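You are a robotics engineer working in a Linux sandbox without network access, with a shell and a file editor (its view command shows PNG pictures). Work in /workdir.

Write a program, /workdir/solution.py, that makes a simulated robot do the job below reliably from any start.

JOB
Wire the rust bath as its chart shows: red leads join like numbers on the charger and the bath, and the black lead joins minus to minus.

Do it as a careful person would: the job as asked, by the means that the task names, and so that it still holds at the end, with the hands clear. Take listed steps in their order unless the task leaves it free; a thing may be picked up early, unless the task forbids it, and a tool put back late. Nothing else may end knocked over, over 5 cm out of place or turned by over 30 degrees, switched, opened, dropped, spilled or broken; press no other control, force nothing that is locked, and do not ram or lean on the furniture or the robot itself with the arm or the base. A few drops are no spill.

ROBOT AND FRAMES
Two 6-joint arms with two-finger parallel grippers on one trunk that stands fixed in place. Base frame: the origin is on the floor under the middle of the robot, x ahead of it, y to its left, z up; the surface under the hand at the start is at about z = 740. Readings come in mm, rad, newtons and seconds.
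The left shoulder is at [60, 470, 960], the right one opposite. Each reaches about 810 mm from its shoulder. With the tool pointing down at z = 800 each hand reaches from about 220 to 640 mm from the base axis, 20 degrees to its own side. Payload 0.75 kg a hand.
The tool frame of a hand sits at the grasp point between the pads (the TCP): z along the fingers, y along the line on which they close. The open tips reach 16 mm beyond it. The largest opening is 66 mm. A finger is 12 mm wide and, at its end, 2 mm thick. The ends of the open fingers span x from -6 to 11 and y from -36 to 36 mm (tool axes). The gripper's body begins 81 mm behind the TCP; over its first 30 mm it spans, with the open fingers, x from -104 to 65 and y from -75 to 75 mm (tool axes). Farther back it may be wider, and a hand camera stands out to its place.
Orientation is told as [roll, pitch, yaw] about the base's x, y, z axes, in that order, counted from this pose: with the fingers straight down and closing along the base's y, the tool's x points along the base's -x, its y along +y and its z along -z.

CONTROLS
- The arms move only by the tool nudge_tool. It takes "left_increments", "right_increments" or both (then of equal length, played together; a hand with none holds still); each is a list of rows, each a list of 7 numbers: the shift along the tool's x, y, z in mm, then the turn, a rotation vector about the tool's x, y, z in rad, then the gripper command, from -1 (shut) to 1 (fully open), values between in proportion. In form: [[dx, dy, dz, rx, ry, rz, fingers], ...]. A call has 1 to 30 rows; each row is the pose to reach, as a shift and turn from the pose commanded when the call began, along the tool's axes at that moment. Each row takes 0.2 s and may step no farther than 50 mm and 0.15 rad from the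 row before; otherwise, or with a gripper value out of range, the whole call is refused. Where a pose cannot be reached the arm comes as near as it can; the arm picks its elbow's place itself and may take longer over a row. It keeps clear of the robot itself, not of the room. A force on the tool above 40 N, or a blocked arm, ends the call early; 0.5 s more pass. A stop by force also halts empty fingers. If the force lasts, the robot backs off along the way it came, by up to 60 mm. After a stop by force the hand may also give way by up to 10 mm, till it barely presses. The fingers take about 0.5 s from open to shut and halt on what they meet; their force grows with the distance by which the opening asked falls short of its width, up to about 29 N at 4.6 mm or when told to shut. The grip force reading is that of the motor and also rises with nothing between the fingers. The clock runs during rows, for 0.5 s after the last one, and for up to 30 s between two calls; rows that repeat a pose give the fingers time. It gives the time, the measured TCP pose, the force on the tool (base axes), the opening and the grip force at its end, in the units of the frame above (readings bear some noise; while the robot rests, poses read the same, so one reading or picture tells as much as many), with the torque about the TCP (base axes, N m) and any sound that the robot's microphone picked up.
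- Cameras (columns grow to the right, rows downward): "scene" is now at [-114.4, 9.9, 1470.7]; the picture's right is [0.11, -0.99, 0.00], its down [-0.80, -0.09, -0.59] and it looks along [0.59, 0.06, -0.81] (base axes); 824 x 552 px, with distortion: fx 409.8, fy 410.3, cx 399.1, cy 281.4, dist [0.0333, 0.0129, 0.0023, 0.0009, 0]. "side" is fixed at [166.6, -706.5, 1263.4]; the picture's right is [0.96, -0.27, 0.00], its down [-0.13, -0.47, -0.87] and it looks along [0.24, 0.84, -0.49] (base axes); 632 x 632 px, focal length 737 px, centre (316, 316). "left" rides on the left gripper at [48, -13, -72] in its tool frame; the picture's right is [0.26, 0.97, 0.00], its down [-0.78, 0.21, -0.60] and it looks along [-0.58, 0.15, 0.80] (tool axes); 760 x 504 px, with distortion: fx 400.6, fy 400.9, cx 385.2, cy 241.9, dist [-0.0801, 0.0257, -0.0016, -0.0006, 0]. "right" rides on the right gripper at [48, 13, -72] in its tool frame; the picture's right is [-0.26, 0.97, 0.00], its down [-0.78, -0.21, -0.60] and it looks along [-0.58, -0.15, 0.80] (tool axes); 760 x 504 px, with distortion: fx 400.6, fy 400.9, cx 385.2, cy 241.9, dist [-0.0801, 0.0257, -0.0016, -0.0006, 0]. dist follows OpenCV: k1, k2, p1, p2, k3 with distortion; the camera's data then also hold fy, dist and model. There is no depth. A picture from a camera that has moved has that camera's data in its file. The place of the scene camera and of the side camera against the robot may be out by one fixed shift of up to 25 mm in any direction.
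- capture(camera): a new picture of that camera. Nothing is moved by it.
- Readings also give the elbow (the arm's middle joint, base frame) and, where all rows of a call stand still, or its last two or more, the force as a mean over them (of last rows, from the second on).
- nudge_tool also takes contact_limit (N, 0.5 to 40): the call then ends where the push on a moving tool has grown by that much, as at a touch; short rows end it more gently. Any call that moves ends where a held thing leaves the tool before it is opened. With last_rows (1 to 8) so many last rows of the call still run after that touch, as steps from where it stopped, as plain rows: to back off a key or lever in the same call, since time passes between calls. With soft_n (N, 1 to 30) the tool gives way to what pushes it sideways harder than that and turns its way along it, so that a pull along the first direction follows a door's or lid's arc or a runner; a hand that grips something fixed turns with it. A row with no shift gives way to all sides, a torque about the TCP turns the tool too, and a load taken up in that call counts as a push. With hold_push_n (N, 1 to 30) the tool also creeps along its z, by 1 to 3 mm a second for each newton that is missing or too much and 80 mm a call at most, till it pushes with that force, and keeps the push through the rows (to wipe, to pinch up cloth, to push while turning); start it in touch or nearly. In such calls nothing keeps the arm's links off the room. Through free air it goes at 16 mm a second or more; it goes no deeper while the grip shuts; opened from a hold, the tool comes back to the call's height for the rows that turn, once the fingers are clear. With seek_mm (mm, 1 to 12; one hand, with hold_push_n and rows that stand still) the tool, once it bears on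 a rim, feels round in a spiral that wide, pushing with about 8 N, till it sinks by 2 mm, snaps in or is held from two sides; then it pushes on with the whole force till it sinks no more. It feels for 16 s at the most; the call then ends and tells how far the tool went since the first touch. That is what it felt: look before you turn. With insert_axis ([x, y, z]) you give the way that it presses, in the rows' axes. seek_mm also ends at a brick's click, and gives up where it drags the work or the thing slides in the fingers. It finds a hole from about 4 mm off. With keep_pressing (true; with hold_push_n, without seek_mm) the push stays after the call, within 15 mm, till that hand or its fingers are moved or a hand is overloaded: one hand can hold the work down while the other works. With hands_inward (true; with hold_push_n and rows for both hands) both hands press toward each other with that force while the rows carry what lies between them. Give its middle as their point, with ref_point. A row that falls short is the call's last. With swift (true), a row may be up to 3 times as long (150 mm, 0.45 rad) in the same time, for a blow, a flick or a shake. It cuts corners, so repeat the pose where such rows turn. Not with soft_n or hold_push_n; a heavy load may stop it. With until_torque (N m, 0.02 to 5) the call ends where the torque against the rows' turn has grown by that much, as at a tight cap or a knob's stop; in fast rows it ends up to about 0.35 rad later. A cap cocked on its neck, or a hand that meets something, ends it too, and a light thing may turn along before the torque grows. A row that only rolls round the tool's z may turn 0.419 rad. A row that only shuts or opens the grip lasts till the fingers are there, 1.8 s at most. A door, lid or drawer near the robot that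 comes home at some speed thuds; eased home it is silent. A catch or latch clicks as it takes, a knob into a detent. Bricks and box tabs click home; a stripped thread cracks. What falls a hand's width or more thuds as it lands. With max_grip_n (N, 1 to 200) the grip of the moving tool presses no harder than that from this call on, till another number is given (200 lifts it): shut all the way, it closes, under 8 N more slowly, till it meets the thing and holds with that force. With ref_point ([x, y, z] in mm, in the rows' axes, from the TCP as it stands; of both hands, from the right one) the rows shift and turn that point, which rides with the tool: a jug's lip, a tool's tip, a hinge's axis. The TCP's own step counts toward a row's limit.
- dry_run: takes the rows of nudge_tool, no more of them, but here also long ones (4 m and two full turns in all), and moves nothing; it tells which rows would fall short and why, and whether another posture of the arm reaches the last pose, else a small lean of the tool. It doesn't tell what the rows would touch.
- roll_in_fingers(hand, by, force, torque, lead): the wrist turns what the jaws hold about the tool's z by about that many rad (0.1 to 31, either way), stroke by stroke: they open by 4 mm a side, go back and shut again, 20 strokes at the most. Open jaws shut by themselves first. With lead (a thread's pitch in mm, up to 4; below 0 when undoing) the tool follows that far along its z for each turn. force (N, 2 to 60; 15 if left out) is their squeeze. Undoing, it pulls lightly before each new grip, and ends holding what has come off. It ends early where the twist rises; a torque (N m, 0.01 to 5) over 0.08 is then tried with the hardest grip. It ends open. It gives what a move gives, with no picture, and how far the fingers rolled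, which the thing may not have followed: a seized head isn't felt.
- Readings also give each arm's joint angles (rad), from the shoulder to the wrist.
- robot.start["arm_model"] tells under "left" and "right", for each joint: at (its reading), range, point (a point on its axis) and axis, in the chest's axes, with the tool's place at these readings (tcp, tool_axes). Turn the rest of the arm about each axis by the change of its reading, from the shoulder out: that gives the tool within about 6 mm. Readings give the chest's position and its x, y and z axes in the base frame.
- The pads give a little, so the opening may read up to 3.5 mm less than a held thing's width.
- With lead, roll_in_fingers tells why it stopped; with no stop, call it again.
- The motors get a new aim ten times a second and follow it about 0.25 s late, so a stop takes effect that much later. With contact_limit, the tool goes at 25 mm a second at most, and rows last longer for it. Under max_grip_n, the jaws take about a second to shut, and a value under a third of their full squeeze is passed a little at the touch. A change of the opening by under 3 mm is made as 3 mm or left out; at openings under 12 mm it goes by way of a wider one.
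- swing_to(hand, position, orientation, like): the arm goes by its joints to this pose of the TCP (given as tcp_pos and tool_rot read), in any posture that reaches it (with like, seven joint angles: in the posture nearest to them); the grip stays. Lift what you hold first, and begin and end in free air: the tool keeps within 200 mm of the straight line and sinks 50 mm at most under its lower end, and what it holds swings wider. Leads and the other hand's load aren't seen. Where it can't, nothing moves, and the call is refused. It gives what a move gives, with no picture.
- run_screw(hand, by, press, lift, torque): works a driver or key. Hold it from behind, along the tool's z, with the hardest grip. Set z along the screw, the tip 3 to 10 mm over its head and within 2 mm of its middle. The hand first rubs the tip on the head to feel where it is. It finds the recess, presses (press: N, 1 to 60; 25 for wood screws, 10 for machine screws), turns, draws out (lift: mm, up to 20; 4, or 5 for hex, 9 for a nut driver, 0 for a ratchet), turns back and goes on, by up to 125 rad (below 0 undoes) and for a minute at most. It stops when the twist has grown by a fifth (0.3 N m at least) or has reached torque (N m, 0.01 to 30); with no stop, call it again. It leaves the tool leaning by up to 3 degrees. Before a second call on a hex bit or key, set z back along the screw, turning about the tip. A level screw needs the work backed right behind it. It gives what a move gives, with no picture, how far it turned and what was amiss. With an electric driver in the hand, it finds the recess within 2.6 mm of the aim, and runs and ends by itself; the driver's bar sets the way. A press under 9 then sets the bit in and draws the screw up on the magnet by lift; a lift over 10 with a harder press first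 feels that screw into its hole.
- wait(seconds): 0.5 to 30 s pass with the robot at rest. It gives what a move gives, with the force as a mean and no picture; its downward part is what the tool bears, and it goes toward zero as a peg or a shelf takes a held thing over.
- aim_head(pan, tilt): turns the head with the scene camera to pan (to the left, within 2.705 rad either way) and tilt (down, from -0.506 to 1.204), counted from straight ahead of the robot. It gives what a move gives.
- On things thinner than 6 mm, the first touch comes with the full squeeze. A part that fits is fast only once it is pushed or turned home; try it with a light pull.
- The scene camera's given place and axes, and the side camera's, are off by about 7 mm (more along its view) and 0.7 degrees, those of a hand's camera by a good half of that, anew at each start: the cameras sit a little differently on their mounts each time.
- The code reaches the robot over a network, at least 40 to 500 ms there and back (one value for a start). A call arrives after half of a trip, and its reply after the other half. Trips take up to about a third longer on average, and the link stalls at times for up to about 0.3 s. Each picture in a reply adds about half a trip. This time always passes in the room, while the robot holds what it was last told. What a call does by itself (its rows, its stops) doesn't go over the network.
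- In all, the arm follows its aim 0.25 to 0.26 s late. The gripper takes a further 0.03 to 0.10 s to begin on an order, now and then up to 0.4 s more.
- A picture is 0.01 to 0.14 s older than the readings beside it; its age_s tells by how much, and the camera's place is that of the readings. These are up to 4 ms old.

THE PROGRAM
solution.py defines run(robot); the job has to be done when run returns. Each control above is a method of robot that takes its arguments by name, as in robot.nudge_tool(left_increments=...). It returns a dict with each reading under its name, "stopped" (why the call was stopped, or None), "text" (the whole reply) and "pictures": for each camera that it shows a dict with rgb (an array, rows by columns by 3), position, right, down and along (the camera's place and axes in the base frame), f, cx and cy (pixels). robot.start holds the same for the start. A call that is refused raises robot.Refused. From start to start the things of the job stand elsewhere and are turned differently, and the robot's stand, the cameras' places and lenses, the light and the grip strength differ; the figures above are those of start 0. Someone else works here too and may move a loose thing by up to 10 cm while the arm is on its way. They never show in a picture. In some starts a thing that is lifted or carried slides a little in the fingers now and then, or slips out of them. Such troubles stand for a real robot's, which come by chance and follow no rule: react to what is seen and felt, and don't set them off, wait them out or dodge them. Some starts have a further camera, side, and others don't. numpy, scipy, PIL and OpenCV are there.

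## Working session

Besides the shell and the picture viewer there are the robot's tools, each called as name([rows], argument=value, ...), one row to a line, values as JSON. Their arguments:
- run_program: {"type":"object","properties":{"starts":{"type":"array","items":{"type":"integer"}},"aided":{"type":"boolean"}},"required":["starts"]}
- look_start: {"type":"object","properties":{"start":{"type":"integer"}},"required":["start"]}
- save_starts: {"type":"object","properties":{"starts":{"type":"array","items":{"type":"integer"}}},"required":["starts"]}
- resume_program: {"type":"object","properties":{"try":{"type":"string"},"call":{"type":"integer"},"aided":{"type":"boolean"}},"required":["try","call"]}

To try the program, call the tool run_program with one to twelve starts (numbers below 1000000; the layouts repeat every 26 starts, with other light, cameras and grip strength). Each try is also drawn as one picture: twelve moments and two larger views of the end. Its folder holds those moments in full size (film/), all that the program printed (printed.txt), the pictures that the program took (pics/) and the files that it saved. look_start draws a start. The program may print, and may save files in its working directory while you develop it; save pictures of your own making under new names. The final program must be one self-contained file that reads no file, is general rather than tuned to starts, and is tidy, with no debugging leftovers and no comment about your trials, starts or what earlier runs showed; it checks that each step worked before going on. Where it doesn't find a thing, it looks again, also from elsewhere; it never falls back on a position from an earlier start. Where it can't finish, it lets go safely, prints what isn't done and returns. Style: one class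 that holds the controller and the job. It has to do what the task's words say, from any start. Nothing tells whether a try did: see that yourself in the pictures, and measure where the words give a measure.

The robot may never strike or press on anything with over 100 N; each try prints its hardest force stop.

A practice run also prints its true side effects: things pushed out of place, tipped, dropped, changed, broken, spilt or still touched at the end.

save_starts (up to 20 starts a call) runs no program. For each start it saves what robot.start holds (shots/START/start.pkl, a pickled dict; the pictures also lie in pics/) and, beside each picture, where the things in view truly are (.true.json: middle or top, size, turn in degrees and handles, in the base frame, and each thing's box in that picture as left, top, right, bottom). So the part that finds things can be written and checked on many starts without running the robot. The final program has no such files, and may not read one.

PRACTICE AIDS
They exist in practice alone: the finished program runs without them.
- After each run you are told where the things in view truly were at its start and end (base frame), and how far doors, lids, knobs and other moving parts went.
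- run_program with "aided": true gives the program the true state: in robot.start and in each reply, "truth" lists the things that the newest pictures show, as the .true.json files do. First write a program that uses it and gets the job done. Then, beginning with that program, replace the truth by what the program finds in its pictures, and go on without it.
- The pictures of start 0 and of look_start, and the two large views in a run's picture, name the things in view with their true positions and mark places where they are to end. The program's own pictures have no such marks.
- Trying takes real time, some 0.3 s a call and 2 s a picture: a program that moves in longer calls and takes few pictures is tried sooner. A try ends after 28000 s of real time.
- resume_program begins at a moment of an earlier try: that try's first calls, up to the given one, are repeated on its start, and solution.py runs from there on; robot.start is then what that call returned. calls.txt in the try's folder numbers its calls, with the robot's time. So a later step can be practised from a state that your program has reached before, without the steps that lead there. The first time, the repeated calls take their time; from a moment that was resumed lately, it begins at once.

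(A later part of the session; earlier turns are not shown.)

```bash
cd /workdir && cat vis.py
```

```text
from types import SimpleNamespace as Bag
import cv2
import numpy as np
from scipy.optimize import linear_sum_assignment
from scipy.sparse import coo_matrix
from scipy.sparse.csgraph import dijkstra
from scipy.spatial.transform import Rotation

UP = np.array([0., 0., 1.])
RED, GOLD, DARK, GREEN, BLUE, WHITE = range(6)


def unit(v):
    v = np.asarray(v, float)
    return v / np.maximum(np.linalg.norm(v, axis=-1, keepdims=True), 1e-9)


def turn(v):
    return Rotation.from_rotvec(v).as_matrix()


def turn_of(R):
    return Rotation.from_matrix(R).as_rotvec()


def ramp(v, low, high):
    return np.clip((v - low) / (high - low), 0, 1)


def make_view(pic):
    """A picture with its camera, its edge channels and its colour classes."""
    u, _, vt = np.linalg.svd(np.stack([pic["right"], pic["down"], pic["along"]], 1))
    rgb = cv2.GaussianBlur(pic["rgb"].astype(np.float32), (0, 0), 0.6)
    few = rgb[::4, ::4].reshape(-1, 3) + 1
    tint = few / few.mean(1, keepdims=True)
    neutral = (np.abs(tint - 1).max(1) < 0.12) & (few.mean(1) > 85)
    bright = 170.
    if neutral.sum() > 200:
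        rgb /= np.median(tint[neutral], 0).astype(np.float32)
        bright = np.median(few[neutral].mean(1))
    r, g, b = cv2.split(rgb)
    grey = (r + g + b) / 3
    red = ramp((r - np.maximum(g, b)) / (r + 30), 0.24, 0.42)
    gold = ramp((g - b) / (g + 30), 0.07, 0.2) * (1 - red)
    blue = ramp((b - r) / (b + 30), 0.08, 0.2)
    pale = 1 - np.maximum(np.maximum(red, gold), blue)
    return Bag(rgb=pic["rgb"], p=np.array(pic["position"], float), R=u @ vt, hidden=np.zeros(r.shape, bool),
               f=np.array([pic["f"], pic.get("fy", pic["f"])]), c=np.array([pic["cx"], pic["cy"]]),
               dist=np.array(pic.get("dist", np.zeros(5)), float),
               edge=np.stack([r - g, 1.5 * (g - b), -110 * np.log(grey + 15), g, 1.5 * (b - r), np.minimum(g, r)]),
               paint=np.stack([red, gold, ramp(grey / bright, 0.66, 0.5) * pale, 0 * red, blue,
                               ramp(grey / bright, 0.6, 0.85) * pale]))


def project(view, points):
    q = (np.asarray(points, float) - view.p) @ view.R
    depth = np.maximum(q[..., 2], 1e-3)
    x, y = np.clip(q[..., 0] / depth, -2, 2), np.clip(q[..., 1] / depth, -2, 2)
    k1, k2, p1, p2, k3 = view.dist
    r2 = x * x + y * y
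    k = 1 + r2 * (k1 + r2 * (k2 + r2 * k3))
    return view.c + view.f * np.stack([x * k + 2 * p1 * x * y + p2 * (r2 + 2 * x * x),
                                       y * k + p1 * (r2 + 2 * y * y) + 2 * p2 * x * y], -1)


def rays(view, pixels):
    K = np.array([[view.f[0], 0, view.c[0]], [0, view.f[1], view.c[1]], [0, 0, 1]])
    n = cv2.undistortPoints(np.asarray(pixels, float).reshape(-1, 1, 2), K, view.dist)[:, 0]
    return np.c_[n, np.ones(len(n))] @ view.R.T


def on_level(view, pixels, z):
    r = rays(view, pixels)
    return view.p + r * (z - view.p[2]) / np.minimum(r[:, 2:], -1e-3)


def inside(view, px, rim=1):
    h, w = view.rgb.shape[:2]
    return (px[..., 0] >= rim) & (px[..., 0] < w - 1 - rim) & (px[..., 1] >= rim) & (px[..., 1] < h - 1 - rim)


def in_sight(view, px, rim=2):
    h, w = view.hidden.shape
    return inside(view, px, rim) & ~view.hidden[np.clip(px[..., 1], 0, h - 1).astype(int), np.clip(px[..., 0], 0, w - 1).astype(int)]


def grid(*ranges):
    return [g.ravel() for g in np.meshgrid(*ranges)]


def sample(stack, layer, px):
    x = np.clip(px[..., 0], 0, stack.shape[2] - 1.001)
    y = np.clip(px[..., 1], 0, stack.shape[1] - 1.001)
    i, j = y.astype(int), x.astype(int)
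    x, y = x - j, y - i
    return ((stack[layer, i, j] * (1 - x) + stack[layer, i, j + 1] * x) * (1 - y)
            + (stack[layer, i + 1, j] * (1 - x) + stack[layer, i + 1, j + 1] * x) * y)


def find_edges(view, outline, reach):
    """For each outline point, the nearest place along its normal where its channel falls."""
    points, along, layer = outline[:, :3], outline[:, 3:6], outline[:, 6].astype(int)
    px = project(view, points)
    t = unit(project(view, points + 0.05 * along) - px)
    normal = np.stack([-t[:, 1], t[:, 0]], 1)
    steps = np.arange(-reach - 1.5, reach + 1.6, 0.5)
    line = px[:, None] + normal[:, None] * steps[:, None]
    profile = sum(sample(view.edge, layer[:, None], line + k * t[:, None]) for k in (-1, 0, 1)) / 3
    fall = profile[:, :-4] - profile[:, 4:]
    steps = steps[2:-2]
    peak = (fall[:, 1:-1] >= fall[:, :-2]) & (fall[:, 1:-1] >= fall[:, 2:]) & in_sight(view, line[:, 3:-3])
    merit = np.where(peak, np.sqrt(np.maximum(fall[:, 1:-1], 0)) * (1 - 0.4 * (steps[1:-1] / reach) ** 2), 0)
    k, n = merit.argmax(1) + 1, np.arange(len(px))
    a, b, c = fall[n, k - 1], fall[n, k], fall[n, k + 1]
    offset = steps[k] + 0.25 * np.clip((a - c) / np.minimum(a - 2 * b + c, -1e-6), -1, 1)
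    return px + normal * offset[:, None], normal, ramp(b, 8, 28) * (merit.max(1) > 0)


def edge_support(view, outline, shifts, turns, gap):
    """For each of several poses of an outline, the share of it that has an edge within gap pixels."""
    points = outline[:, :3] @ turns.transpose(0, 2, 1) + shifts[:, None]
    px = project(view, points)
    t = unit(project(view, points + 0.05 * outline[:, 3:6] @ turns.transpose(0, 2, 1)) - px)
    normal = gap * np.stack([-t[..., 1], t[..., 0]], -1)
    layer = outline[:, 6].astype(int)
    fall = sample(view.edge, layer, px - normal) - sample(view.edge, layer, px + normal)
    return (np.sqrt(ramp(fall, 5, 120)) * in_sight(view, px)).mean(1)


def fit_outline(view, outline_of, spread, reaches, start=None):
    """Fits the parameters of an outline to the picture; spread is their prior deviation about zero."""
    spread = np.asarray(spread, float)
    x = np.zeros(len(spread)) if start is None else np.array(start, float)
    for reach in reaches:
        outline = outline_of(x)
        found, normal, trust = find_edges(view, outline, reach)
        px = project(view, outline[:, :3])
        miss = ((found - px) * normal).sum(1)
        J = np.stack([((project(view, outline_of(x + d)[:, :3]) - px) * normal).sum(1) * 100
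                      for d in np.diag(spread / 100)], 1)
        step = np.zeros(len(x))
        for scale in (reach / 2, reach / 3, reach / 4, reach / 5):
            w = trust / (1 + ((miss - J @ step) / max(scale, 0.6)) ** 2) ** 2
            info = J.T @ (J * w[:, None]) + np.eye(len(x))
            step = np.linalg.solve(info, J.T @ (w * miss) - x / spread)
        x = x + step * spread
    left = miss - J @ step
    return Bag(x=x, good=trust * (np.abs(left) < 1.3), shown=in_sight(view, px, 3), px=px, miss=left, found=found,
               cov=np.linalg.inv(info) * np.outer(spread, spread))


def circle(x, y, radius, layer, n):
    a = np.arange(n) * 2 * np.pi / n
    return np.c_[x + radius * np.cos(a), y + radius * np.sin(a), 0 * a, -np.sin(a), np.cos(a), 0 * a, np.full(n, layer)]


def placed(outline, p, R):
    return np.c_[outline[:, :3] @ R.T + p, outline[:, 3:6] @ R.T, outline[:, 6]]


def strip(a, b, n, layer):
    a, b = np.asarray(a, float), np.asarray(b, float)
    at = a + (b - a) * (np.arange(n)[:, None] + 0.5) / n
    return np.c_[at, np.tile(unit(b - a), (n, 1)), np.full(n, layer)]


def finger_outline(width):
    """The edges of both fingers that the hand's camera sees, in tool axes."""
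    parts = []
    for side in (1, -1):
        at = np.array([(14.3, 15.1, -15), (8.5, 2.5, 14), (8, 0, 15), (-1.3, 0, 15), (-2, 0.1, 14), (-14.2, 3.5, -20)])
        at = (at + [0, width / 2, 0]) * [1, side, 1]
        part = np.vstack([strip(at[0], at[1], 14, DARK), strip(at[2], at[3], 5, DARK), strip(at[4], at[5], 14, DARK)])
        part[:, 3:6] *= side
        parts.append(part)
    return np.vstack(parts)


def finger_mask(view, p, R, width, sides=(1, -1)):
    mask = np.zeros(view.rgb.shape[:2], np.uint8)
    tip = [(8.3, 0, 15), (8.3, 2, 15), (-1.6, 0, 15), (-25, 6.5, -50), (16, 19, -24), (14.3, 3, -15), (23, 6, -45), (0, 22, -50)]
    root = [(16, 19, -24), (25, 23, -38), (27, 23, -50), (23, 6, -45), (-25, 6.5, -50), (-25, 25, -65), (20, 40, -62), (20, 4, -62)]
    for side in sides:
        for part in (tip, root):
            px = project(view, p + ((np.array(part) + [0, width / 2, 0]) * [1, side, 1]) @ R.T)
            cv2.fillConvexPoly(mask, cv2.convexHull(px.round().astype(np.int32)), 1)
    return cv2.dilate(mask, np.ones((3, 3), np.uint8)).astype(bool)


PLUG = np.array([14.5, 7.5, 1.85, 30.5, 4.3, 3.1, -23.5])


def plug_outline(eye, centre, axis, colour, m=None):
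    """The silhouette of a banana plug seen from eye; centre is the middle of its body, axis points to the pin."""
    half, body, pin, tip, wide, narrow, tail = PLUG if m is None else m
    across = unit(np.cross(centre - eye, axis))
    away = np.cross(axis, across)
    range_ = (centre - eye) @ away
    parts = []
    for s0, r0, s1, r1, n, layer in ((1.5 - half, body, half - 1.5, body, 12, colour), (half + 3, pin, tip - 2, pin, 8, GOLD),
                                     (tail + 1, narrow, -half - 3, 0.7 * wide + 0.3 * narrow, 5, colour)):
        for side in (1, -1):
            lean = r0 / range_
            out = side * across * np.sqrt(1 - lean ** 2) - away * lean
            ends = [centre + s0 * axis + r0 * out, centre + s1 * axis + r1 * out]
            parts.append(strip(*ends[::side], n, layer))
    for s, r, end, angles, layer in ((half, body, 1, (-.95, -.75, -.55, .55, .75, .95), colour), (-half, body, -1, (-1.1, -.9, .9, 1.1), colour)):
        a = np.array(angles)[:, None]
        rim = away * -np.sign((centre + s * axis - eye) @ axis) * end
        at = centre + s * axis + r * (np.sin(a) * across + np.cos(a) * rim)
        parts.append(np.c_[at, -end * (np.cos(a) * across - np.sin(a) * rim), np.full(len(a), layer)])
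    a = np.linspace(-0.9, 0.9, 7)[:, None]
    ball = centre + (tip - pin) * axis
    ahead = np.cross(across, unit(ball - eye))
    parts.append(np.c_[ball + pin * (np.sin(a) * across + np.cos(a) * ahead), np.sin(a) * ahead - np.cos(a) * across, np.full(7, GOLD)])
    return np.vstack(parts)


def plug_score(view, centres, axes, colour):
    """How well plugs at these poses agree with the colours of the picture, from 0 to 1."""
    across = unit(np.cross(centres - view.p, axes))
    pad = 2 * np.linalg.norm(centres[0] - view.p) / view.f[0]
    groups = (([(s, t) for s in (-10, -5, 0, 5, 10) for t in (-4, 0, 4)], colour, 1, 0),
              ([(-18, 0), (-21, 0)], colour, 1, 0.3),
              ([(20, 0), (23, 0), (26, 0)], GOLD, 1, 0.4),
              ([(s, t * (10.5 + pad)) for s in (-9, 0, 9) for t in (-1, 1)], colour, 0, 0),
              ([(s, t * (6 + pad)) for s in (17 + pad, 25, -20 - pad) for t in (-1, 1)] + [(25, 0), (34, 0)], colour, 0, 0),
              ([(24, -5 - pad), (24, 5 + pad), (35 + pad, 0)], GOLD, 0, 0.6))
    score = 1.0
    for spots, layer, wanted, floor in groups:
        s, t = np.array(spots, float).T
        px = project(view, centres[:, None] + s[:, None] * axes[:, None] + t[:, None] * across[:, None])
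        match = np.where(in_sight(view, px), 1 - np.abs(sample(view.paint, layer, px) - wanted), 0.2 if wanted else 0.8)
        score = score * (floor + (1 - floor) * match.mean(1))
    return score


def fit_lying(view, p, axis, colour, lift):
    """Sharpens the pose of a lying plug on its outline; its height may be out by lift."""
    grain = np.linalg.norm(p - view.p) / view.f[0]
    yaw, ahead, aside = grid(np.radians(np.arange(-12, 13, 3)), np.arange(-4, 4.1), np.arange(-4.2, 4.3, 0.7))
    shifts = p + ahead[:, None] * axis + aside[:, None] * np.cross(UP, axis)
    turns = turn(yaw[:, None] * UP)
    best = edge_support(view, placed(plug_outline(view.p, p, axis, colour), -p, np.eye(3)), shifts, turns, max(1.3, 0.8 / grain)).argmax()
    p, axis = shifts[best], turns[best] @ axis

    def pose(x):
        return p + x[:3], unit(axis + x[3] * np.cross(UP, axis) + x[4] * UP)

    fit = fit_outline(view, lambda x: plug_outline(view.p, *pose(x), colour), [4, 4, lift, .15, .03], [max(2., 1.3 / grain), 2, 2])
    return (*pose(fit.x), fit)


def lying_plugs(view, z=747.5, lift=6., allowed=lambda spots: True):
    """The plugs that lie level at height z."""
    yaw, ahead, aside = grid(np.radians(np.arange(0, 360, 8)), np.arange(-9, 10, 3), (-2, 0, 2))
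    axes = np.c_[np.cos(yaw), np.sin(yaw), 0 * yaw]
    shifts = ahead[:, None] * axes + aside[:, None] * np.cross(UP, axes)
    plugs = []
    for colour in (RED, DARK):
        depth = cv2.distanceTransform(((view.paint[colour] > 0.5) & ~view.hidden).astype(np.uint8), cv2.DIST_L2, 5)
        rows, columns = np.nonzero((depth >= cv2.dilate(depth, np.ones((5, 5), np.uint8))) & (depth > 1.5))
        if not len(rows):
            continue
        spots = on_level(view, np.c_[columns, rows], z)
        radius = depth[rows, columns] * ((spots - view.p) @ view.R[:, 2]) / view.f[0]
        keep = (radius > 4) & (radius < 14) & (np.abs(spots[:, 0] - 450) < 300) & (np.abs(spots[:, 1]) < 600) & allowed(spots)
        tried = np.zeros((0, 3))
        for spot in spots[keep][np.argsort(-radius[keep])]:
            if (np.linalg.norm(tried - spot, axis=1) < 7).any():
                continue
            tried = np.vstack([tried, spot])
            score = plug_score(view, spot + shifts, axes, colour)
            if score.max() > 0.25:
                best = (score > 0.9 * score.max()) & (axes @ axes[score.argmax()] > 0)
                p, axis, fit = fit_lying(view, spot + shifts[best].mean(0), unit(axes[best].mean(0)), colour, lift)
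                plugs.append(Bag(p=p, axis=axis, colour=colour, fit=fit, paint=plug_score(view, p[None], axis[None], colour)[0],
                                 edges=fit.good.sum() / (0.7 * fit.shown.sum() + 0.3 * len(fit.good))))
    plugs.sort(key=lambda plug: -plug.edges * plug.paint ** 0.5)
    return [a for i, a in enumerate(plugs) if all(np.linalg.norm(a.p - b.p) > 14 for b in plugs[:i])]


CELL = 2.5
CELLS = np.stack(np.meshgrid(np.arange(160, 680, CELL), np.arange(-480, 560, CELL), [742.], indexing="ij"), -1)[:, :, 0]


def cell_of(points):
    at = np.round((points[..., :2] - CELLS[0, 0, :2]) / CELL).astype(int)
    return np.clip(at[..., 0], 0, CELLS.shape[0] - 1), np.clip(at[..., 1], 0, CELLS.shape[1] - 1)


def cord_map(view, colour):
    """How much each cell of the table looks like a cord or a plug of this colour, from 0 to 1."""
    tone = sample(view.edge, colour, project(view, CELLS)).astype(np.float32)
    return ramp(cv2.morphologyEx(tone, cv2.MORPH_TOPHAT, np.ones((11, 11), np.uint8)), 12, 40)


def cord_lengths(view, ends, colour):
    """The lengths of the ways between cord ends on the table, where bare table counts many times over."""
    toll = 21 - 20 * cord_map(view, colour)
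    index = np.arange(toll.size).reshape(toll.shape)
    links = [(index[:-1], index[1:], 1), (index[:, :-1], index[:, 1:], 1), (index[:-1, :-1], index[1:, 1:], 1.41), (index[:-1, 1:], index[1:, :-1], 1.41)]
    a, b = (np.concatenate([link[i].ravel() for link in links]) for i in (0, 1))
    steps = np.concatenate([np.full(link[0].size, link[2] * CELL) for link in links])
    graph = coo_matrix((steps * (toll.ravel()[a] + toll.ravel()[b]) / 2, (a, b)), (toll.size, toll.size))
    nodes = index[cell_of(ends)]
    return dijkstra(graph, directed=False, indices=nodes)[:, nodes]
```

```bash
cd /workdir && cat dev.py geo.py
```

```text
from vis import *


def box_outline(eye, low, high, layer, pitch):
    """The silhouette of a box as seen from eye, all in the box's axes."""
    low, high = np.array(low, float), np.array(high, float)
    parts = []
    for i in range(3):
        j, k = (i + 1) % 3, (i + 2) % 3
        for sj in (-1, 1):
            for sk in (-1, 1):
                a = low.copy()
                a[j], a[k] = (high if sj > 0 else low)[j], (high if sk > 0 else low)[k]
                faces_j, faces_k = sj * (eye[j] - a[j]) > 0, sk * (eye[k] - a[k]) > 0
                if faces_j != faces_k and not (i < 2 and a[2] == low[2]):
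                    b = a.copy()
                    a[i], b[i] = low[i] + 3, high[i] - 3
                    ends = (a, b) if (sj * sk > 0) == faces_j else (b, a)
                    parts.append(strip(*ends, max(2, int((high[i] - low[i]) / pitch)), layer))
    return np.vstack(parts) if parts else np.zeros((0, 7))


def rectangle(x0, x1, y0, y1, layer, pitch):
    corners = np.array([(x0, y0, 0), (x1, y0, 0), (x1, y1, 0), (x0, y1, 0), (x0, y0, 0)], float)
    return np.vstack([strip(a, b, int(np.linalg.norm(b - a) / pitch), layer) for a, b in zip(corners, corners[1:])])


def spots(xs, ys, zs, layer, wanted):
    return np.stack(grid(xs, ys, zs), 1), layer, wanted


CH = np.array([-15.9, 38.8, 10.55, 2.2, 64.4, 99.5, 19.5, 59.8, -92., -36.7])
BA = np.array([49., -40., -25.1, 85., 9.85, 2.1, 15.4, -34.5, 17.8, -18., 0.])


def charger_model(m=CH):
    row, pitch, disc, hole, hx, hy, mx0, mx1, my0, my1 = m
    sockets = {name: np.array([row, (2 - i) * pitch, 0]) for i, name in enumerate(("1", "2", "3", "4", "minus"))}

    def outline(eye):
        parts = [box_outline(eye, (-hx, -hy, -75), (hx, hy, 0), BLUE, 8), rectangle(mx0, mx1, my0, my1, WHITE, 6)]
        for name, (x, y, _) in sockets.items():
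            parts += [circle(x, y, disc, DARK if name == "minus" else RED, 20), circle(x, y, hole, DARK, 6)]
        return np.vstack(parts)

    reds = np.array([p + d for name, p in sockets.items() if name != "minus" for d in ((6, 0, 0), (-6, 0, 0), (0, 6, 0), (0, -6, 0))])
    groups = [(reds, RED, 1), spots([row], pitch * np.arange(-2.5, 3), [0], BLUE, 1), spots([row - 5, row + 5], [-2 * pitch - 5, -2 * pitch + 5], [0], RED, 0),
              spots([20, 35, 50], [-20, 10, 40, 70, 90], [0], BLUE, 1), spots([22, 34, 46], [-82, -63, -44], [0], WHITE, 1),
              spots([-58], [-90, -57, -19, 19, 57, 90], [0], BLUE, 1), spots([10, 40], [-112, 112], [0], BLUE, 0), spots([77], [-60, 0, 60], [0], BLUE, 0)]
    return Bag(name="charger", top=820., half=np.array([65., 100.]), solids=[(0, 65, 100, 820)], sockets=sockets, outline=outline, groups=groups)


def bath_model(m=BA):
    far, near, mid, col, disc, hole, back, front, half, deep, shift = m
    sockets = {name: np.array([x, y + shift, 0.]) for name, x, y in (("1", far, col), ("2", near, col), ("3", far, -col), ("4", near, -col), ("minus", mid, 0))}

    def outline(eye):
        parts = []
        for name, (x, y, _) in sockets.items():
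            parts += [circle(x, y, disc, GOLD, 20), circle(x, y, hole, DARK, 6),
                      box_outline(eye, (x + front, y - half, deep), (x + back, y + half, 0), DARK if name == "minus" else RED, 6)]
        return np.vstack(parts)

    def around(names, offsets):
        return np.array([sockets[name] + (*d, 0) for name in names for d in offsets])

    ring, block = ((6, 0), (-6, 0), (0, 6), (0, -6)), ((10, 14), (10, -14), (-12, 14), (-12, -14), (-28, 14), (-28, -14))
    groups = [(around(sockets, ring), GOLD, 1), (around("1234", block), RED, 1), (around(["minus"], block[:4]), DARK, 1),
              (around("1234", ((-10, 33), (-10, -33))), RED, 0)]
    return Bag(name="bath", top=846., half=np.array([84., 122.]), solids=[(0, 84, 122, 822), (-5, 71, 104, 846)], sockets=sockets, outline=outline, groups=groups)


def device_score(view, model, shifts, turns):
    score = 1.0
    for points, layer, wanted in model.groups:
        px = project(view, points @ turns.transpose(0, 2, 1) + shifts[:, None])
        seen = in_sight(view, px)
        match = 1 - np.abs(sample(view.paint, layer, px) - wanted)
        score = score * (0.1 + 0.9 * ((match * seen).sum(1) + 0.5 * 0.2 * len(points)) / (seen.sum(1) + 0.2 * len(points)))
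    return score


def fit_device(view, model, p, R, spread, reaches, pivot=None):
    pivot = p if pivot is None else pivot
    outline = model.outline(R.T @ (view.p - p))
    outline = outline[(outline[:, :3] @ R.T + p - view.p) @ view.R[:, 2] > 30]

    def pose(x):
        return pivot + x[:3] + turn(x[3:]) @ (p - pivot), turn(x[3:]) @ R

    fit = fit_outline(view, lambda x: placed(outline, *pose(x)), spread, reaches)
    return (*pose(fit.x), fit)


def find_device(view, model, p, R, span, twist, spread, step=5., pivot=None):
    """Searches within span (mm) and twist (rad) of a pose; returns the best fit as (p, R, fit, score)."""
    dx, dy, yaw = grid(*[np.arange(-span, span + 1, step)] * 2, np.linspace(-twist, twist, 2 * int(twist / 0.07) + 1))
    shifts, turns = p + np.c_[dx, dy, 0 * dx] @ R.T, R @ turn(yaw[:, None] * UP)
    score = np.concatenate([device_score(view, model, shifts[i:i + 4000], turns[i:i + 4000]) for i in range(0, len(dx), 4000)])
    grain = np.linalg.norm(p - view.p) / view.f[0]
    fits = []
    for _ in range(3):
        best = score.argmax()
        q, Q, fit = fit_device(view, model, shifts[best], turns[best], spread, np.maximum(2, np.array([10, 7, 4, 2]) / grain).tolist() + [3, 2], pivot)
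        fits.append((q, Q, fit, fit.good.sum() / (fit.shown.sum() + 30)))
        score[np.linalg.norm(shifts - shifts[best], axis=1) < 15] = 0
        if score.max() <= 0:
            break
    return max(fits, key=lambda fit: fit[3])
SIDES = {"left": 1, "right": -1}
STRAIGHT_DOWN = np.diag([-1., 1., -1.])
TABLE = 740.
LYING = TABLE + 7.5
SEATED = 19.5
CORD = 490.


def tool_axes(heading, lean=0., roll=0.):
    """A tool that faces heading, with its fingers leaning that way and rolled about that direction."""
    return Rotation.from_euler("ZXY", [heading, roll, -lean]).as_matrix() @ STRAIGHT_DOWN


def level(heading):
    return np.array([np.cos(heading), np.sin(heading), 0.])


def heading_of(v):
    return np.arctan2(v[1], v[0])


def wrapped(angle):
    return (angle + np.pi) % (2 * np.pi) - np.pi


def aligning(a, b):
    """The least turn that takes the direction a to b."""
    return turn(unit(np.cross(a, b)) * np.arccos(np.clip(a @ b, -1, 1)))


def gripper_points(hand, width):
    """Points on the hull of the gripper in tool axes, and which of them lie on the fingers."""
    fingers = [(x, side * (width / 2 + 2 + 0.3 * (16 - z)), z) for side in (1, -1) for z in (15, 5, -8, -22, -36, -50, -62)
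               for x in (min(8 + 0.3 * (16 - z), 28), max(-2 - 0.39 * (16 - z), -28))]
    body = np.vstack([np.stack(grid(*part), 1) for part in (
        ((-20, 0, 20), np.linspace(-75, 75, 13), [-73]), ((-32, 32), np.linspace(-75, 75, 7), [-100]),
        ((45, 65), np.array((-10, 0, 10)) - 16 * SIDES[hand], (-73, -93)),
        ((-65, -106), (-21, 0, 21), [-105]), ([-118], (-21, 0, 21), [-133]), ((-35, 35), (-35, 0, 35), (-140, -180, -220)))])
    return np.vstack([fingers, body]), np.arange(len(fingers) + len(body)) < len(fingers)


def box_distance(points, centre, heading, half):
    d = np.abs((points - centre) @ turn(UP * heading)) - half
    return np.linalg.norm(np.maximum(d, 0), axis=-1) + np.minimum(d.max(-1), 0)


def upright_plug(view, p, axis, colour, moves):
    """Fits a plug that is not on the table. moves: search ranges along it, across it in the picture's depth, and in pitch."""
    across = unit(np.cross(p - view.p, axis)) if moves.side is None else moves.side
    away = np.cross(axis, across)
    along, deep, aside, pitch = grid(moves.along, moves.deep, moves.aside, moves.pitch)
    shifts = p + along[:, None] * axis + deep[:, None] * away + aside[:, None] * across
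    turns = turn(pitch[:, None] * across)
    grain = np.linalg.norm(p - view.p) / view.f[0]
    score = edge_support(view, placed(plug_outline(view.p, p, axis, colour), -p, np.eye(3)), shifts, turns, max(1.5, 0.8 / grain))
    p, axis = shifts[score.argmax()], turns[score.argmax()] @ axis

    def pose(x):
        return p + x[0] * axis + x[1] * away + x[2] * across, turn(x[3] * across + x[4] * away) @ axis

    fit = fit_outline(view, lambda x: plug_outline(view.p, *pose(x), colour), moves.spread, [max(2., 1.5 / grain), 3, 2, 2])
    return (*pose(fit.x), fit)
```

```bash
cd /workdir && sed -n 1,270p ctl.py
```

```text
class Mishap(Exception):
    """A step did not go as it should."""


class Wiring:
    """Joins the charger and the bath, one plug at a time."""

    ORDER = ("2", "4", "minus", "3", "1")
    SLANT = np.radians(51)

    def __init__(self, robot):
        self.robot = robot
        self.last = robot.start
        self.shoulder = {hand: np.array(self.last["chest position"]) + np.array(self.last["chest axes"]).T
                         @ robot.start["arm_model"][hand]["point"][1] for hand in SIDES}
        self.grip = {hand: 66. for hand in SIDES}
        self.mount = {}
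        for hand in SIDES:
            p, R = self.pose(hand)
            view = make_view(robot.start["pictures"][hand])
            at, axes = R.T @ (view.p - p), R.T @ view.R
            self.mount[hand] = Bag(told_p=at, told_R=axes, p=at, R=axes, quality=0.)
        self.offset = {hand: np.zeros(3) for hand in SIDES}
        self.devices = [charger_model(), bath_model()]
        for device in self.devices:
            device.p, device.heading, device.filled, device.seen_by = None, 0., {}, {}
        self.plugs = []
        self.held = None
        self.scene = None
        self.table = np.zeros(CELLS.shape[:2], bool)

    # ---------------------------------------------------------------- moving

    def pose(self, hand):
        return (np.array(self.last[hand + "_tcp_pos"], float),
                Rotation.from_euler("xyz", self.last[hand + "_tool_rot"]).as_matrix() @ STRAIGHT_DOWN)

    def width(self, hand):
        return self.last[hand + "_grip_width"]

    def rows(self, hand, poses):
        p, R = self.pose(hand)
        fingers = float(np.clip(self.grip[hand] / 33 - 1, -1, 1))
        return [[*map(float, R.T @ (q - p)), *map(float, turn_of(R.T @ Q)), fingers] for q, Q in poses]

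    def send(self, hand, poses, **options):
        """Plays poses on one hand and tells why the call was stopped, if it was."""
        try:
            self.last = self.robot.nudge_tool(**{hand + "_increments": self.rows(hand, poses)}, **options)
        except self.robot.Refused as refusal:
            raise Mishap(f"a move was refused: {refusal}")
        if self.held and self.held.hand == hand and self.width(hand) < 8:
            self.held.plug.p, self.held.plug.seen = np.r_[self.pose(hand)[0][:2], LYING], False
            self.held = None
            raise Mishap("the plug slipped out of the fingers")
        return self.last["stopped"]

    def angles(self, hand, p, R):
        """Heading, lean and roll of a pose, with the heading counted round from the way the arm points."""
        heading, roll, lean = Rotation.from_matrix(R @ STRAIGHT_DOWN).as_euler("ZXY")
        arm = heading_of(p - 200 * R[:, 2] - self.shoulder[hand])
        return np.array([arm + wrapped(heading - arm), -lean, roll])

    def path(self, hand, start, goal, step=35.):
        a, b = self.angles(hand, *start), self.angles(hand, *goal)
        n = int(max(np.linalg.norm(goal[0] - start[0]) / step, np.linalg.norm(b - a) / 0.115)) + 1
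        return [(start[0] + k * (goal[0] - start[0]), tool_axes(*(a + k * (b - a)))) for k in np.arange(1, n + 1) / n]

    def move(self, hand, p, R, within=None, step=35.):
        """Goes straight to a pose through free air, then corrects on the readings till it is within so many mm."""
        for _ in range(6):
            poses = self.path(hand, self.pose(hand), (p, R), step)
            stopped = self.send(hand, poses[:20])
            if stopped:
                raise Mishap(f"the {hand} arm was stopped: {stopped}")
            if len(poses) <= 20:
                break
        for _ in range(6 if within else 0):
            q, Q = self.pose(hand)
            if np.linalg.norm(q - p) < within and np.linalg.norm(turn_of(Q.T @ R)) < 0.015 + 0.004 * within:
                break
            self.move(hand, p, R)
        q, Q = self.pose(hand)
        if np.linalg.norm(q - p) > 45 or np.linalg.norm(turn_of(Q.T @ R)) > 0.25:
            raise Mishap(f"the {hand} arm fell short")

    def set_grip(self, hand, width):
        self.grip[hand] = width
        self.send(hand, [self.pose(hand)] * 3)

    def park(self, hand):
        home = np.array([300., 430 * SIDES[hand], 1030])
        p, R = self.pose(hand)
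        if np.linalg.norm(p - home) < 40:
            return
        if p[2] < 900:
            self.move(hand, np.r_[p[:2] - unit(p[:2] - self.shoulder[hand][:2]) * (p[0] > 380) * 30, 920], R)
        self.grip[hand] = 66.
        self.move(hand, home, STRAIGHT_DOWN, step=45.)

    # ---------------------------------------------------------------- reach and room

    def ease(self, hand, p, R):
        """How far the arm stays from its limits at a pose: at least 1 when at ease, below 0 when it can't get there."""
        upper, fore = 305.9, 300.
        wrist = p - 200 * R[:, 2] - self.shoulder[hand]
        far = np.linalg.norm(wrist)
        if not 150 < far < 600:
            return -1 - abs(far - 600) / 100
        out, rise = level(heading_of(wrist)), np.arcsin(wrist[2] / far)
        shoulder = rise + np.arccos((upper ** 2 + far ** 2 - fore ** 2) / (2 * upper * far))
        slope = rise - np.arccos((fore ** 2 + far ** 2 - upper ** 2) / (2 * fore * far))
        forearm, side, z = out * np.cos(slope) + UP * np.sin(slope), np.cross(UP, out), R[:, 2]
        hinge = unit(np.cross(forearm, z))
        bend = np.arccos(np.clip(forearm @ z, -1, 1))
        twist = np.arctan2(z @ side, z @ np.cross(side, forearm))
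        spin = np.arctan2(R[:, 1] @ np.cross(z, hinge), R[:, 1] @ hinge)
        return min((598 - far) / 40, (shoulder - 0.2) / 0.1, (bend - 0.2) / 0.25, (2.12 - bend) / 0.15,
                   (2.75 - abs(twist)) / 0.3, (2.85 - abs(spin)) / 0.3)

    def socket(self, device, name):
        return device.p + turn(UP * device.heading) @ device.sockets[name]

    def room(self, hand, p, R, width, but=None):
        """The gap between the gripper and the fixed or standing things; p is in the scene camera's reckoning."""
        local, finger = gripper_points(hand, width)
        points = local @ R.T + p
        gaps = [points[~finger, 2].min() - TABLE - 9,
                box_distance(points + self.offset[hand], np.array([-130., 0, 633]), 0, [300, 900, 200]).min() - 5]
        for device in self.devices:
            for x, deep, wide, top in device.solids:
                centre = device.p + x * level(device.heading) + (top - 100 - device.top) * UP
                gaps.append(box_distance(points, centre, device.heading, [deep, wide, 100]).min() + 5 * (device is but))
            gaps += [box_distance(points, self.socket(device, name) + UP * 20, 0, [7, 7, 22]).min() for name in device.filled]
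        for plug in self.plugs:
            if plug.socket is None and plug.seen and plug is not but and points[:, 2].min() < TABLE + 40:
                gaps.append(box_distance(points, plug.p, heading_of(plug.axis), [14, 6, 6]).min() + 7)
        return min(gaps)

    def grasp(self, p, axis, slant, roll, flip=False):
        """The pose and the opening that take a lying plug, with the fingers at slant to its axis and their tips on the table."""
        R = tool_axes(heading_of(axis) + np.pi * (not flip), slant - np.pi / 2, roll)
        width = 31 - 22 * abs(roll)
        low = -np.min(np.stack(grid((-1.6, 8.3), (-width / 2 - 2, width / 2 + 2), [15]), 1) @ R[2])
        rise = unit(UP - R[:, 1] * R[2, 1])
        return p - axis * (9 if slant < 1.1 else 0) + rise * (low - 7.5) / rise[2], R, width

    def grasp_merit(self, hand, plug, p, axis, style):
        q, R, width = self.grasp(p, axis, *style)
        merit = min(1, *(self.ease(hand, q + self.offset[hand] + UP * up, R) for up in (0, 90)))
        return min(merit, (self.room(hand, q, R, width, plug) - 4) / 10) if merit > 0 else merit

    def best_grasp(self, hand, plug, to_insert):
        """The best way for a hand to take a lying plug, as (merit, style); merit is below 0 if there is none."""
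        if to_insert:
            styles = [(self.SLANT + more, roll, False) for more in (0, 0.08) for roll in (0, -0.13, 0.13)]
        else:
            styles = [(slant, roll, flip) for slant in (np.pi / 2, 1.25) for roll in (0, -0.13, 0.13, -0.24, 0.24, -0.33, 0.33)
                      for flip in (False, True)]
        return max((self.grasp_merit(hand, plug, plug.p, plug.axis, style)
                    * (1 - 1.8 * abs(style[1]) - 0.8 * abs(style[0] - styles[0][0])), style) for style in styles)

    def plugging_pose(self, socket, heading, held, back=0., up=0., lean=0.):
        """The pose that holds the tip of the pin so far before and above a socket."""
        R = tool_axes(heading, self.SLANT)
        R = turn(np.cross(UP, level(heading)) * lean) @ aligning(R @ held.axis, -UP) @ R
        return socket - back * level(heading) + up * UP - R @ (held.p + PLUG[3] * held.axis), R

    def best_heading(self, hand, device, name):
        """The best side from which a hand can plug into a socket, as (merit, heading)."""
        axis = np.array([np.sin(self.SLANT), 0, np.cos(self.SLANT)])
        held = Bag(p=9 * axis + [-4, 0, 3], axis=axis)
        socket = self.socket(device, name)
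        shift = device.seen_by[hand].p - device.p if hand in device.seen_by else self.offset[hand]
        ranked = []
        for heading in device.heading + np.radians(np.arange(-60, 61, 7.5)):
            poses = [self.plugging_pose(socket, heading, held, *at) for at in ((0, -11), (0, 8), (45, 20), (45, 0), (85, 50, 0.35))]
            merit = min(1, *(self.ease(hand, p + shift, R) for p, R in poses))
            if merit > 0:
                merit = min(merit, *((self.room(hand, p, R, 26, device) - 1) / 8 for p, R in poses))
                merit *= 1 - 0.5 * abs(heading - device.heading)
            ranked.append((merit, heading))
        return max(ranked)

    # ---------------------------------------------------------------- looking

    def look(self, hand):
        """A picture of a hand's camera, placed by the fingers that it sees."""
        view, mount, width = make_view(self.robot.capture(camera=hand)["pictures"][hand]), self.mount[hand], self.width(hand)
        R = view.R @ mount.told_R.T
        p = view.p - R @ mount.told_p
        if mount.quality < 0.9 and width > 25:
            view.p, view.R = mount.told_p, mount.told_R
            fingers = finger_outline(width)
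            fit = fit_outline(view, lambda x: placed(fingers, x[:3] + view.p - turn(x[3:]) @ view.p, turn(x[3:])),
                              [4, 4, 4, .005, .005, .005], [40, 30, 20, 10, 5, 3, 2])
            if fit.good.mean() > max(mount.quality, 0.4):
                back = turn(-fit.x[3:])
                mount.p, mount.R, mount.quality = mount.told_p - back @ fit.x[:3], back @ mount.told_R, fit.good.mean()
        view.p, view.R, view.tcp = p + R @ mount.p, R @ mount.R, p
        view.hidden = finger_mask(view, p, R, width)
        return view

    def open_table(self, view, spots, margin=4.):
        """Which spots lie before or beside the devices, and are not covered by them in the picture."""
        free = spots[:, 0] < max(device.p[0] for device in self.devices) + 70
        for device in self.devices:
            for z in np.linspace(LYING, device.top, 6):
                at = spots + (view.p - spots) * (z - LYING) / (view.p[2] - LYING)
                free &= box_distance(at, device.p, device.heading, [*device.half, 200]) > margin - 12 * (z > LYING)
        return free

    def find_devices(self, view):
        for device in self.devices:
            p, R, _, score = find_device(view, device, np.array([520, 50, device.top]), np.eye(3), 300, 0.55,
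                                         [8, 8, .5, .005, .005, .08], step=9)
            if score < 0.3:
                raise Mishap(f"the {device.name} is not in sight")
            if device.p is not None and np.linalg.norm(p - device.p) > 8:
                device.seen_by = {}
            device.p, device.heading = p, heading_of(R[:, 0])

    def survey(self):
        """With the hands out of the way, finds the devices and the loose plugs."""
        for hand in SIDES:
            self.park(hand)
        if self.scene is None:
            self.last = self.robot.aim_head(pan=0.1, tilt=0.9)
        self.scene = make_view(self.robot.capture(camera="scene")["pictures"]["scene"])
        self.find_devices(self.scene)
        seen = [plug for plug in lying_plugs(self.scene, lift=0.5, allowed=lambda spots: self.open_table(self.scene, spots))
                if plug.edges > 0.55 and plug.paint > 0.22]
        self.follow(seen)
        self.table |= self.spanned()

    def spanned(self):
        """The cells between the things that stand and lie on the table."""
        points = [device.p + turn(UP * device.heading) @ [0, side * device.half[1], 0] for device in self.devices for side in (1, -1)]
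        points += [plug.p + s * plug.axis for plug in self.plugs if plug.socket is None and plug.seen for s in (-24, 30)]
        hull = cv2.convexHull(np.stack(cell_of(np.array(points))[::-1], 1).astype(np.int32))
        return cv2.fillConvexPoly(np.zeros(self.table.shape, np.uint8), hull, 1).astype(bool)

    def follow(self, seen):
        """Matches the plugs in a picture to those known; the rest are new."""
        loose = [plug for plug in self.plugs if plug.socket is None]
        cost = np.array([[np.sqrt(np.linalg.norm(a.p - b.p)) + 3 * (1 - a.axis @ b.axis) * a.seen + 1000 * (a.colour != b.colour)
                          - 8 * b.edges for b in seen] for a in loose]).reshape(len(loose), len(seen))
        for plug in loose:
            plug.seen = False
        used = set()
        for i, j in zip(*linear_sum_assignment(cost)):
            if cost[i, j] < 500:
                loose[i].p, loose[i].axis, loose[i].seen = seen[j].p, seen[j].axis, True
                used.add(j)
        for j, plug in enumerate(seen):
            if j not in used and sum(known.colour == plug.colour for known in self.plugs) < (8 if plug.colour == RED else 2):
                self.plugs.append(Bag(p=plug.p, axis=plug.axis, colour=plug.colour, seen=True, mate=None, socket=None))
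        self.pair()

    def pair(self):
        """Finds out which plugs are the two ends of one lead, by following the cords over the table."""
        for colour in (RED, DARK):
            single = [plug for plug in self.plugs if plug.mate is None and plug.colour == colour]
            if len(single) < 2:
                continue
            length = cord_lengths(self.scene, np.array([plug.p - 28 * plug.axis for plug in single]), colour)
            left = [i for i, plug in enumerate(single) if plug.axis[1] > 0]
            right = [i for i, plug in enumerate(single) if plug.axis[1] <= 0]
            cost = np.array([[length[i, j] + 0.03 * (single[i].p[0] - single[j].p[0]) ** 2 for j in right] for i in left])
            for i, j in zip(*linear_sum_assignment(cost.reshape(len(left), len(right)))):
```

```bash
cd /workdir && sed -n 270,520p ctl.py
```

```text
            for i, j in zip(*linear_sum_assignment(cost.reshape(len(left), len(right)))):
                single[left[i]].mate, single[right[j]].mate = single[right[j]], single[left[i]]

    def spot(self, hand, plug):
        """Finds a plug in the picture of a hand above it, by the pattern that it makes with its neighbours."""
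        view = self.look(hand)
        seen = [other for other in lying_plugs(view) if other.edges > 0.62 and other.paint > 0.2]
        known = [other for other in self.plugs if other.socket is None]
        best = (-np.inf, None)
        for a in seen:
            for b in known:
                shift = a.p - b.p
                if a.colour != b.colour or np.linalg.norm((shift - self.offset[hand])[:2]) > 60:
                    continue
                merit, match = -np.linalg.norm((shift - self.offset[hand])[:2]) / 40, None
                for c in seen:
                    gaps = [np.linalg.norm((c.p - d.p - shift)[:2]) + 99 * (c.colour != d.colour) + 20 * (1 - c.axis @ d.axis) for d in known]
                    merit += max(0, 1 - min(gaps) / 18)
                    if known[int(np.argmin(gaps))] is plug and min(gaps) < 14:
                        match = c
                best = max(best, (merit, match), key=lambda entry: entry[0])
        if best[1] is None:
            raise Mishap("the plug is not where it was")
        return best[1].p, best[1].axis

    def gauge(self, view):
        """Measures how the plug sits in the fingers."""
        held, mount = self.held, self.mount[self.held.hand]
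        own = Bag(**{**vars(view), "p": mount.p, "R": mount.R})
        own.hidden = finger_mask(own, np.zeros(3), np.eye(3), self.width(held.hand) + 1, [-SIDES[held.hand]])
        moves = Bag(side=np.array([0., 1, 0]), along=np.arange(-12, 13.), deep=np.arange(-8, 9, 2.), aside=[0], pitch=np.arange(-.4, .41, .1),
                    spread=[4, 3, .5, .1, .02])
        held.p, held.axis, fit = upright_plug(own, held.p * [1, 0, 1], unit(held.axis * [1, 0, 1]), held.plug.colour, moves)
        hull = cv2.convexHull(fit.px.round().astype(np.int32))
        view.hidden |= cv2.fillConvexPoly(np.zeros(view.hidden.shape, np.uint8), hull, 1).astype(bool)
        return fit.good.sum() / max(fit.shown.sum(), 30)

    def sight(self, hand, device, view, span, spread):
        """Finds a device in a hand's picture. Its top is level, which tells how the hand truly stands."""
        known = device.seen_by.get(hand) or Bag(p=device.p + self.offset[hand], tilt=np.eye(3))
        view.p, view.R = view.tcp + known.tilt @ (view.p - view.tcp), known.tilt @ view.R
        upright = turn(UP * device.heading)
        p, R, _, score = find_device(view, device, known.p, upright, span, 0.15 * (span > 20), spread, max(3., span / 12), view.tcp)
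        if score < 0.3:
            raise Mishap(f"the {hand} hand does not see the {device.name}")
        wrong = upright @ R.T
        view.p, view.R = view.tcp + wrong @ (view.p - view.tcp), wrong @ view.R
        device.seen_by[hand] = Bag(p=view.tcp + wrong @ (p - view.tcp), tilt=wrong @ known.tilt)

    # ---------------------------------------------------------------- handling

    def touch_down(self, hand, p, R):
        """Lowers the hand until it meets the table, which it should at about p."""
        for limit in (5, 8):
            q, _ = self.pose(hand)
            drop = np.arange(2, max(q[2] - p[2], 0) + 14, 2.5)[:30]
            self.send(hand, [(np.r_[p[:2], q[2] - d], R) for d in drop], contact_limit=limit)
            if self.pose(hand)[0][2] < p[2] + 5:
                break

    def take(self, hand, plug, to_insert):
        merit, style = self.best_grasp(hand, plug, to_insert)
        q, R, width = self.grasp(plug.p + self.offset[hand], plug.axis, *style)
        self.grip[hand] = 66.
        self.move(hand, q + UP * 150 - 30 * level(heading_of(q - self.shoulder[hand])), R)
        self.move(hand, q + UP * 90, R)
        p, axis = self.spot(hand, plug)
        self.grip[hand] = width
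        for height in (40, 17, 17, 17):
            q, R, _ = self.grasp(p, axis, *style)
            self.move(hand, q + UP * height, R, within=2.)
            view = self.look(hand)
            seen = [other for other in lying_plugs(view, p[2], allowed=lambda spots: np.linalg.norm(spots - p, axis=1) < 30)
                    if other.colour == plug.colour and other.edges > 0.5 and np.linalg.norm(other.p - p) < 20]
            if not seen:
                raise Mishap("the plug is no longer under the hand")
            p, axis = seen[0].p, unit(seen[0].axis * [1, 1, 0])
            q, R, _ = self.grasp(p, axis, *style)
            if height < 20 and np.linalg.norm((q - self.pose(hand)[0])[:2]) < 2.5:
                break
        self.offset[hand] = (p - plug.p) * [1, 1, 0]
        self.touch_down(hand, q, R)
        self.set_grip(hand, 0.)
        if not 11 < self.width(hand) < 17:
            self.set_grip(hand, 32.)
            raise Mishap("the fingers did not close on the plug")
        q, R = self.pose(hand)
        self.held = Bag(hand=hand, plug=plug, p=R.T @ (np.r_[p[:2], q[2] - 6] - q), axis=R.T @ axis, style=style, floor=q[2])
        self.move(hand, q + UP * 90, R, step=25.)
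        if self.gauge(self.look(hand)) < 0.3:
            raise Mishap("the plug does not sit well in the fingers")

    def lay(self, p, axis, roll):
        """Lays the held plug on the table."""
        held, hand = self.held, self.held.hand
        q, R, _ = self.grasp(p + self.offset[hand], axis, held.style[0], roll, held.style[2])
        self.move(hand, q + UP * 90, R)
        self.move(hand, q + UP * 25, R, within=3.)
        self.touch_down(hand, q, R)
        held.plug.p, held.plug.axis = p, axis
        self.held = None
        self.set_grip(hand, 30.)
        self.move(hand, self.pose(hand)[0] + UP * 60, R)

    def aim(self, device, name, heading, *offsets):
        """The pose to ask of the holding hand so that the pin truly stands at these offsets from a socket."""
        known = device.seen_by.get(self.held.hand) or Bag(p=device.p + self.offset[self.held.hand], tilt=np.eye(3))
        p, R = self.plugging_pose(self.socket(device, name) + known.p - device.p, heading, self.held, *offsets)
        return p, known.tilt.T @ R

    def insert(self, device, name):
        held, hand = self.held, self.held.hand
        _, heading = self.best_heading(hand, device, name)
        p, R = self.aim(device, name, heading, 130, 50, 0.35)
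        q, Q = self.pose(hand)
        self.move(hand, np.r_[(q[:2] + p[:2]) / 2, p[2]] - 20 * level(0), R)
        self.move(hand, p, R)
        for offsets, within, span, spread in (((85, 50, 0.35), None, 60, 1.), ((45, 20), 4., 15, 0.5), ((14, 6), 1.2, 3, 0.25)):
            self.move(hand, *self.aim(device, name, heading, *offsets), within=within)
            view = self.look(hand)
            self.gauge(view)
            self.sight(hand, device, view, span, spread * np.repeat([10, .06], 3))
        self.move(hand, *self.aim(device, name, heading, 0, 5), within=0.8)
        for force in (14, 22):
            self.send(hand, [self.pose(hand)] * 10, hold_push_n=force, seek_mm=4, insert_axis=list(map(float, held.axis)))
            self.gauge(self.look(hand))
            depth = (self.aim(device, name, heading)[0] - self.pose(hand)[0])[2]
            if depth > 10:
                break
        self.held = None
        held.plug.socket, device.filled[name] = (device, name), held.plug
        self.set_grip(hand, 26.)
        p, R = self.pose(hand)
        self.move(hand, p - 45 * level(heading) + 14 * UP, R, step=15.)
        self.standing(hand, device, name)
        self.move(hand, p - 70 * level(heading) + 80 * UP, R)

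    def standing(self, hand, device, name):
        """How high the middle of a plug stands over its socket."""
        view = self.look(hand)
        self.sight(hand, device, view, 6, 0.4 * np.repeat([10, .06], 3))
        socket = self.socket(device, name) + device.seen_by[hand].p - device.p
        moves = Bag(side=None, along=np.arange(-14, 4, 0.7), deep=[0], aside=np.arange(-2, 2.1), pitch=[0], spread=[3, .3, 1, .02, .05])
        p, axis, fit = upright_plug(view, socket + SEATED * UP, -UP, device.filled[name].colour, moves)
        return (p - socket)[2], fit.good.sum() / max(fit.shown.sum(), 30)

    # ---------------------------------------------------------------- the job

    def anchor(self, plug):
        return plug.p if plug.socket is None else self.socket(*plug.socket) + 40 * UP

    def free_places(self, plug):
        """Spots and directions on the table where a plug may be laid, with their costs, the best first."""
        busy = np.maximum(cord_map(self.scene, RED), cord_map(self.scene, DARK)) > 0.7
        busy &= box_distance(CELLS, plug.p - 4 * plug.axis, heading_of(plug.axis), [40, 16, 99]) > 0
        gap = CELL * cv2.distanceTransform((~busy).astype(np.uint8), cv2.DIST_L2, 5)
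        solid = np.min([box_distance(CELLS, device.p, device.heading, [*device.half, 200]) for device in self.devices], 0)
        spots = CELLS[::3, ::3][(self.table & (gap > 5) & (solid > 14))[::3, ::3]] * [1, 1, 0] + LYING * UP
        spots = spots[self.open_table(self.scene, spots, 14)]
        index, heading = grid(np.arange(len(spots)), np.radians(np.arange(0, 360, 12)))
        spots, axes = spots[index], np.c_[np.cos(heading), np.sin(heading), 0 * heading]
        cost = np.linalg.norm(spots - plug.p, axis=1) / 250 + 0.4 * (1 - axes @ plug.axis)
        for s, t, need in ((-20, 0, 7), (-10, 0, 11), (0, 0, 11), (10, 0, 11), (20, 0, 5), (28, 0, 5), (2, 16, 7), (2, -16, 7)):
            cells = cell_of(spots + s * axes + t * np.cross(UP, axes))
            cost += 0.6 * np.maximum(1 - gap[cells] / need, 0) + 9 * (solid[cells] < need + 2)
        if plug.mate is not None:
            span = np.linalg.norm(spots - 24 * axes - self.anchor(plug.mate), axis=1)
            cost += np.maximum(span - (CORD - 60 if plug.mate.socket else CORD + 20), 0) / (10 if plug.mate.socket else 100)
        return [(spots[i], axes[i], cost[i]) for i in np.argsort(cost)[:6000]]

    def better_place(self, plug, taker):
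        """A hand to move a plug, and a place from which the hand named taker can take it for plugging."""
        ways = {hand: self.best_grasp(hand, plug, False) for hand in SIDES}
        best = (np.inf,)
        for p, axis, cost in self.free_places(plug):
            if cost > best[0]:
                break
            merit = self.grasp_merit(taker, plug, p, axis, (self.SLANT, 0, False))
            for hand, (own, (slant, _, flip)) in ways.items():
                if merit > 0.45 and own > 0 and self.grasp_merit(hand, plug, p, axis, (slant, 0, flip)) > 0.45:
                    best = min(best, (cost + 1 - merit + 1 - own, hand, p, axis), key=lambda way: way[0])
        if len(best) == 1:
            raise Mishap("there is no way to move the plug to a better place")
        return best

    def shift(self, plug, taker):
        _, hand, p, axis = self.better_place(plug, taker)
        self.take(hand, plug, False)
        self.lay(p, axis, 0)

    def way(self, plug, device, name):
        """The cost of putting a plug into a socket, the hand that does it, and whether it can take the plug as it lies."""
        ways = []
        for hand in SIDES:
            reach = self.best_heading(hand, device, name)[0]
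            take = self.best_grasp(hand, plug, True)[0]
            ways.append(((1 - reach) * 2 + 50 * (reach <= 0.1) + (1 - take if take > 0 else 3), hand, take > 0))
        return min(ways)

    def next_step(self, name):
        """The plug to handle next for this pair of sockets, and the device that it goes into."""
        empty = [device for device in self.devices if name not in device.filled]
        if len(empty) == 1:
            first = next(device.filled[name] for device in self.devices if name in device.filled)
            return first.mate, empty[0]
        colour = DARK if name == "minus" else RED
        loose = [plug for plug in self.plugs if plug.colour == colour and plug.socket is None and plug.mate and plug.mate.socket is None]
        if not loose:
            raise Mishap("no lead is in sight")
        far = max(loose, key=lambda plug: plug.p[0] + plug.mate.p[0])
        steps = []
        for plug in (far, far.mate):
            for device, other in (empty, empty[::-1]):
                pull = np.linalg.norm(self.socket(device, name) - plug.mate.p) - (CORD - 110)
                steps.append((self.way(plug, device, name)[0] + self.way(plug.mate, other, name)[0] + max(pull, 0) / 60, plug, device))
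        return min(steps, key=lambda step: step[0])[1:]

    def wire(self, name):
        for _ in range(8):
            if all(name in device.filled for device in self.devices):
                return
            try:
                self.survey()
                plug, device = self.next_step(name)
                _, hand, ready = self.way(plug, device, name)
                if ready:
                    self.take(hand, plug, True)
                    self.insert(device, name)
                else:
                    self.shift(plug, hand)
            except Mishap as mishap:
                print(f"lead {name}: {mishap}")
                if self.held:
                    raise

    def run(self):
        for name in self.ORDER:
            self.wire(name)
        self.survey()


def run(robot):
    Wiring(robot).run()
```

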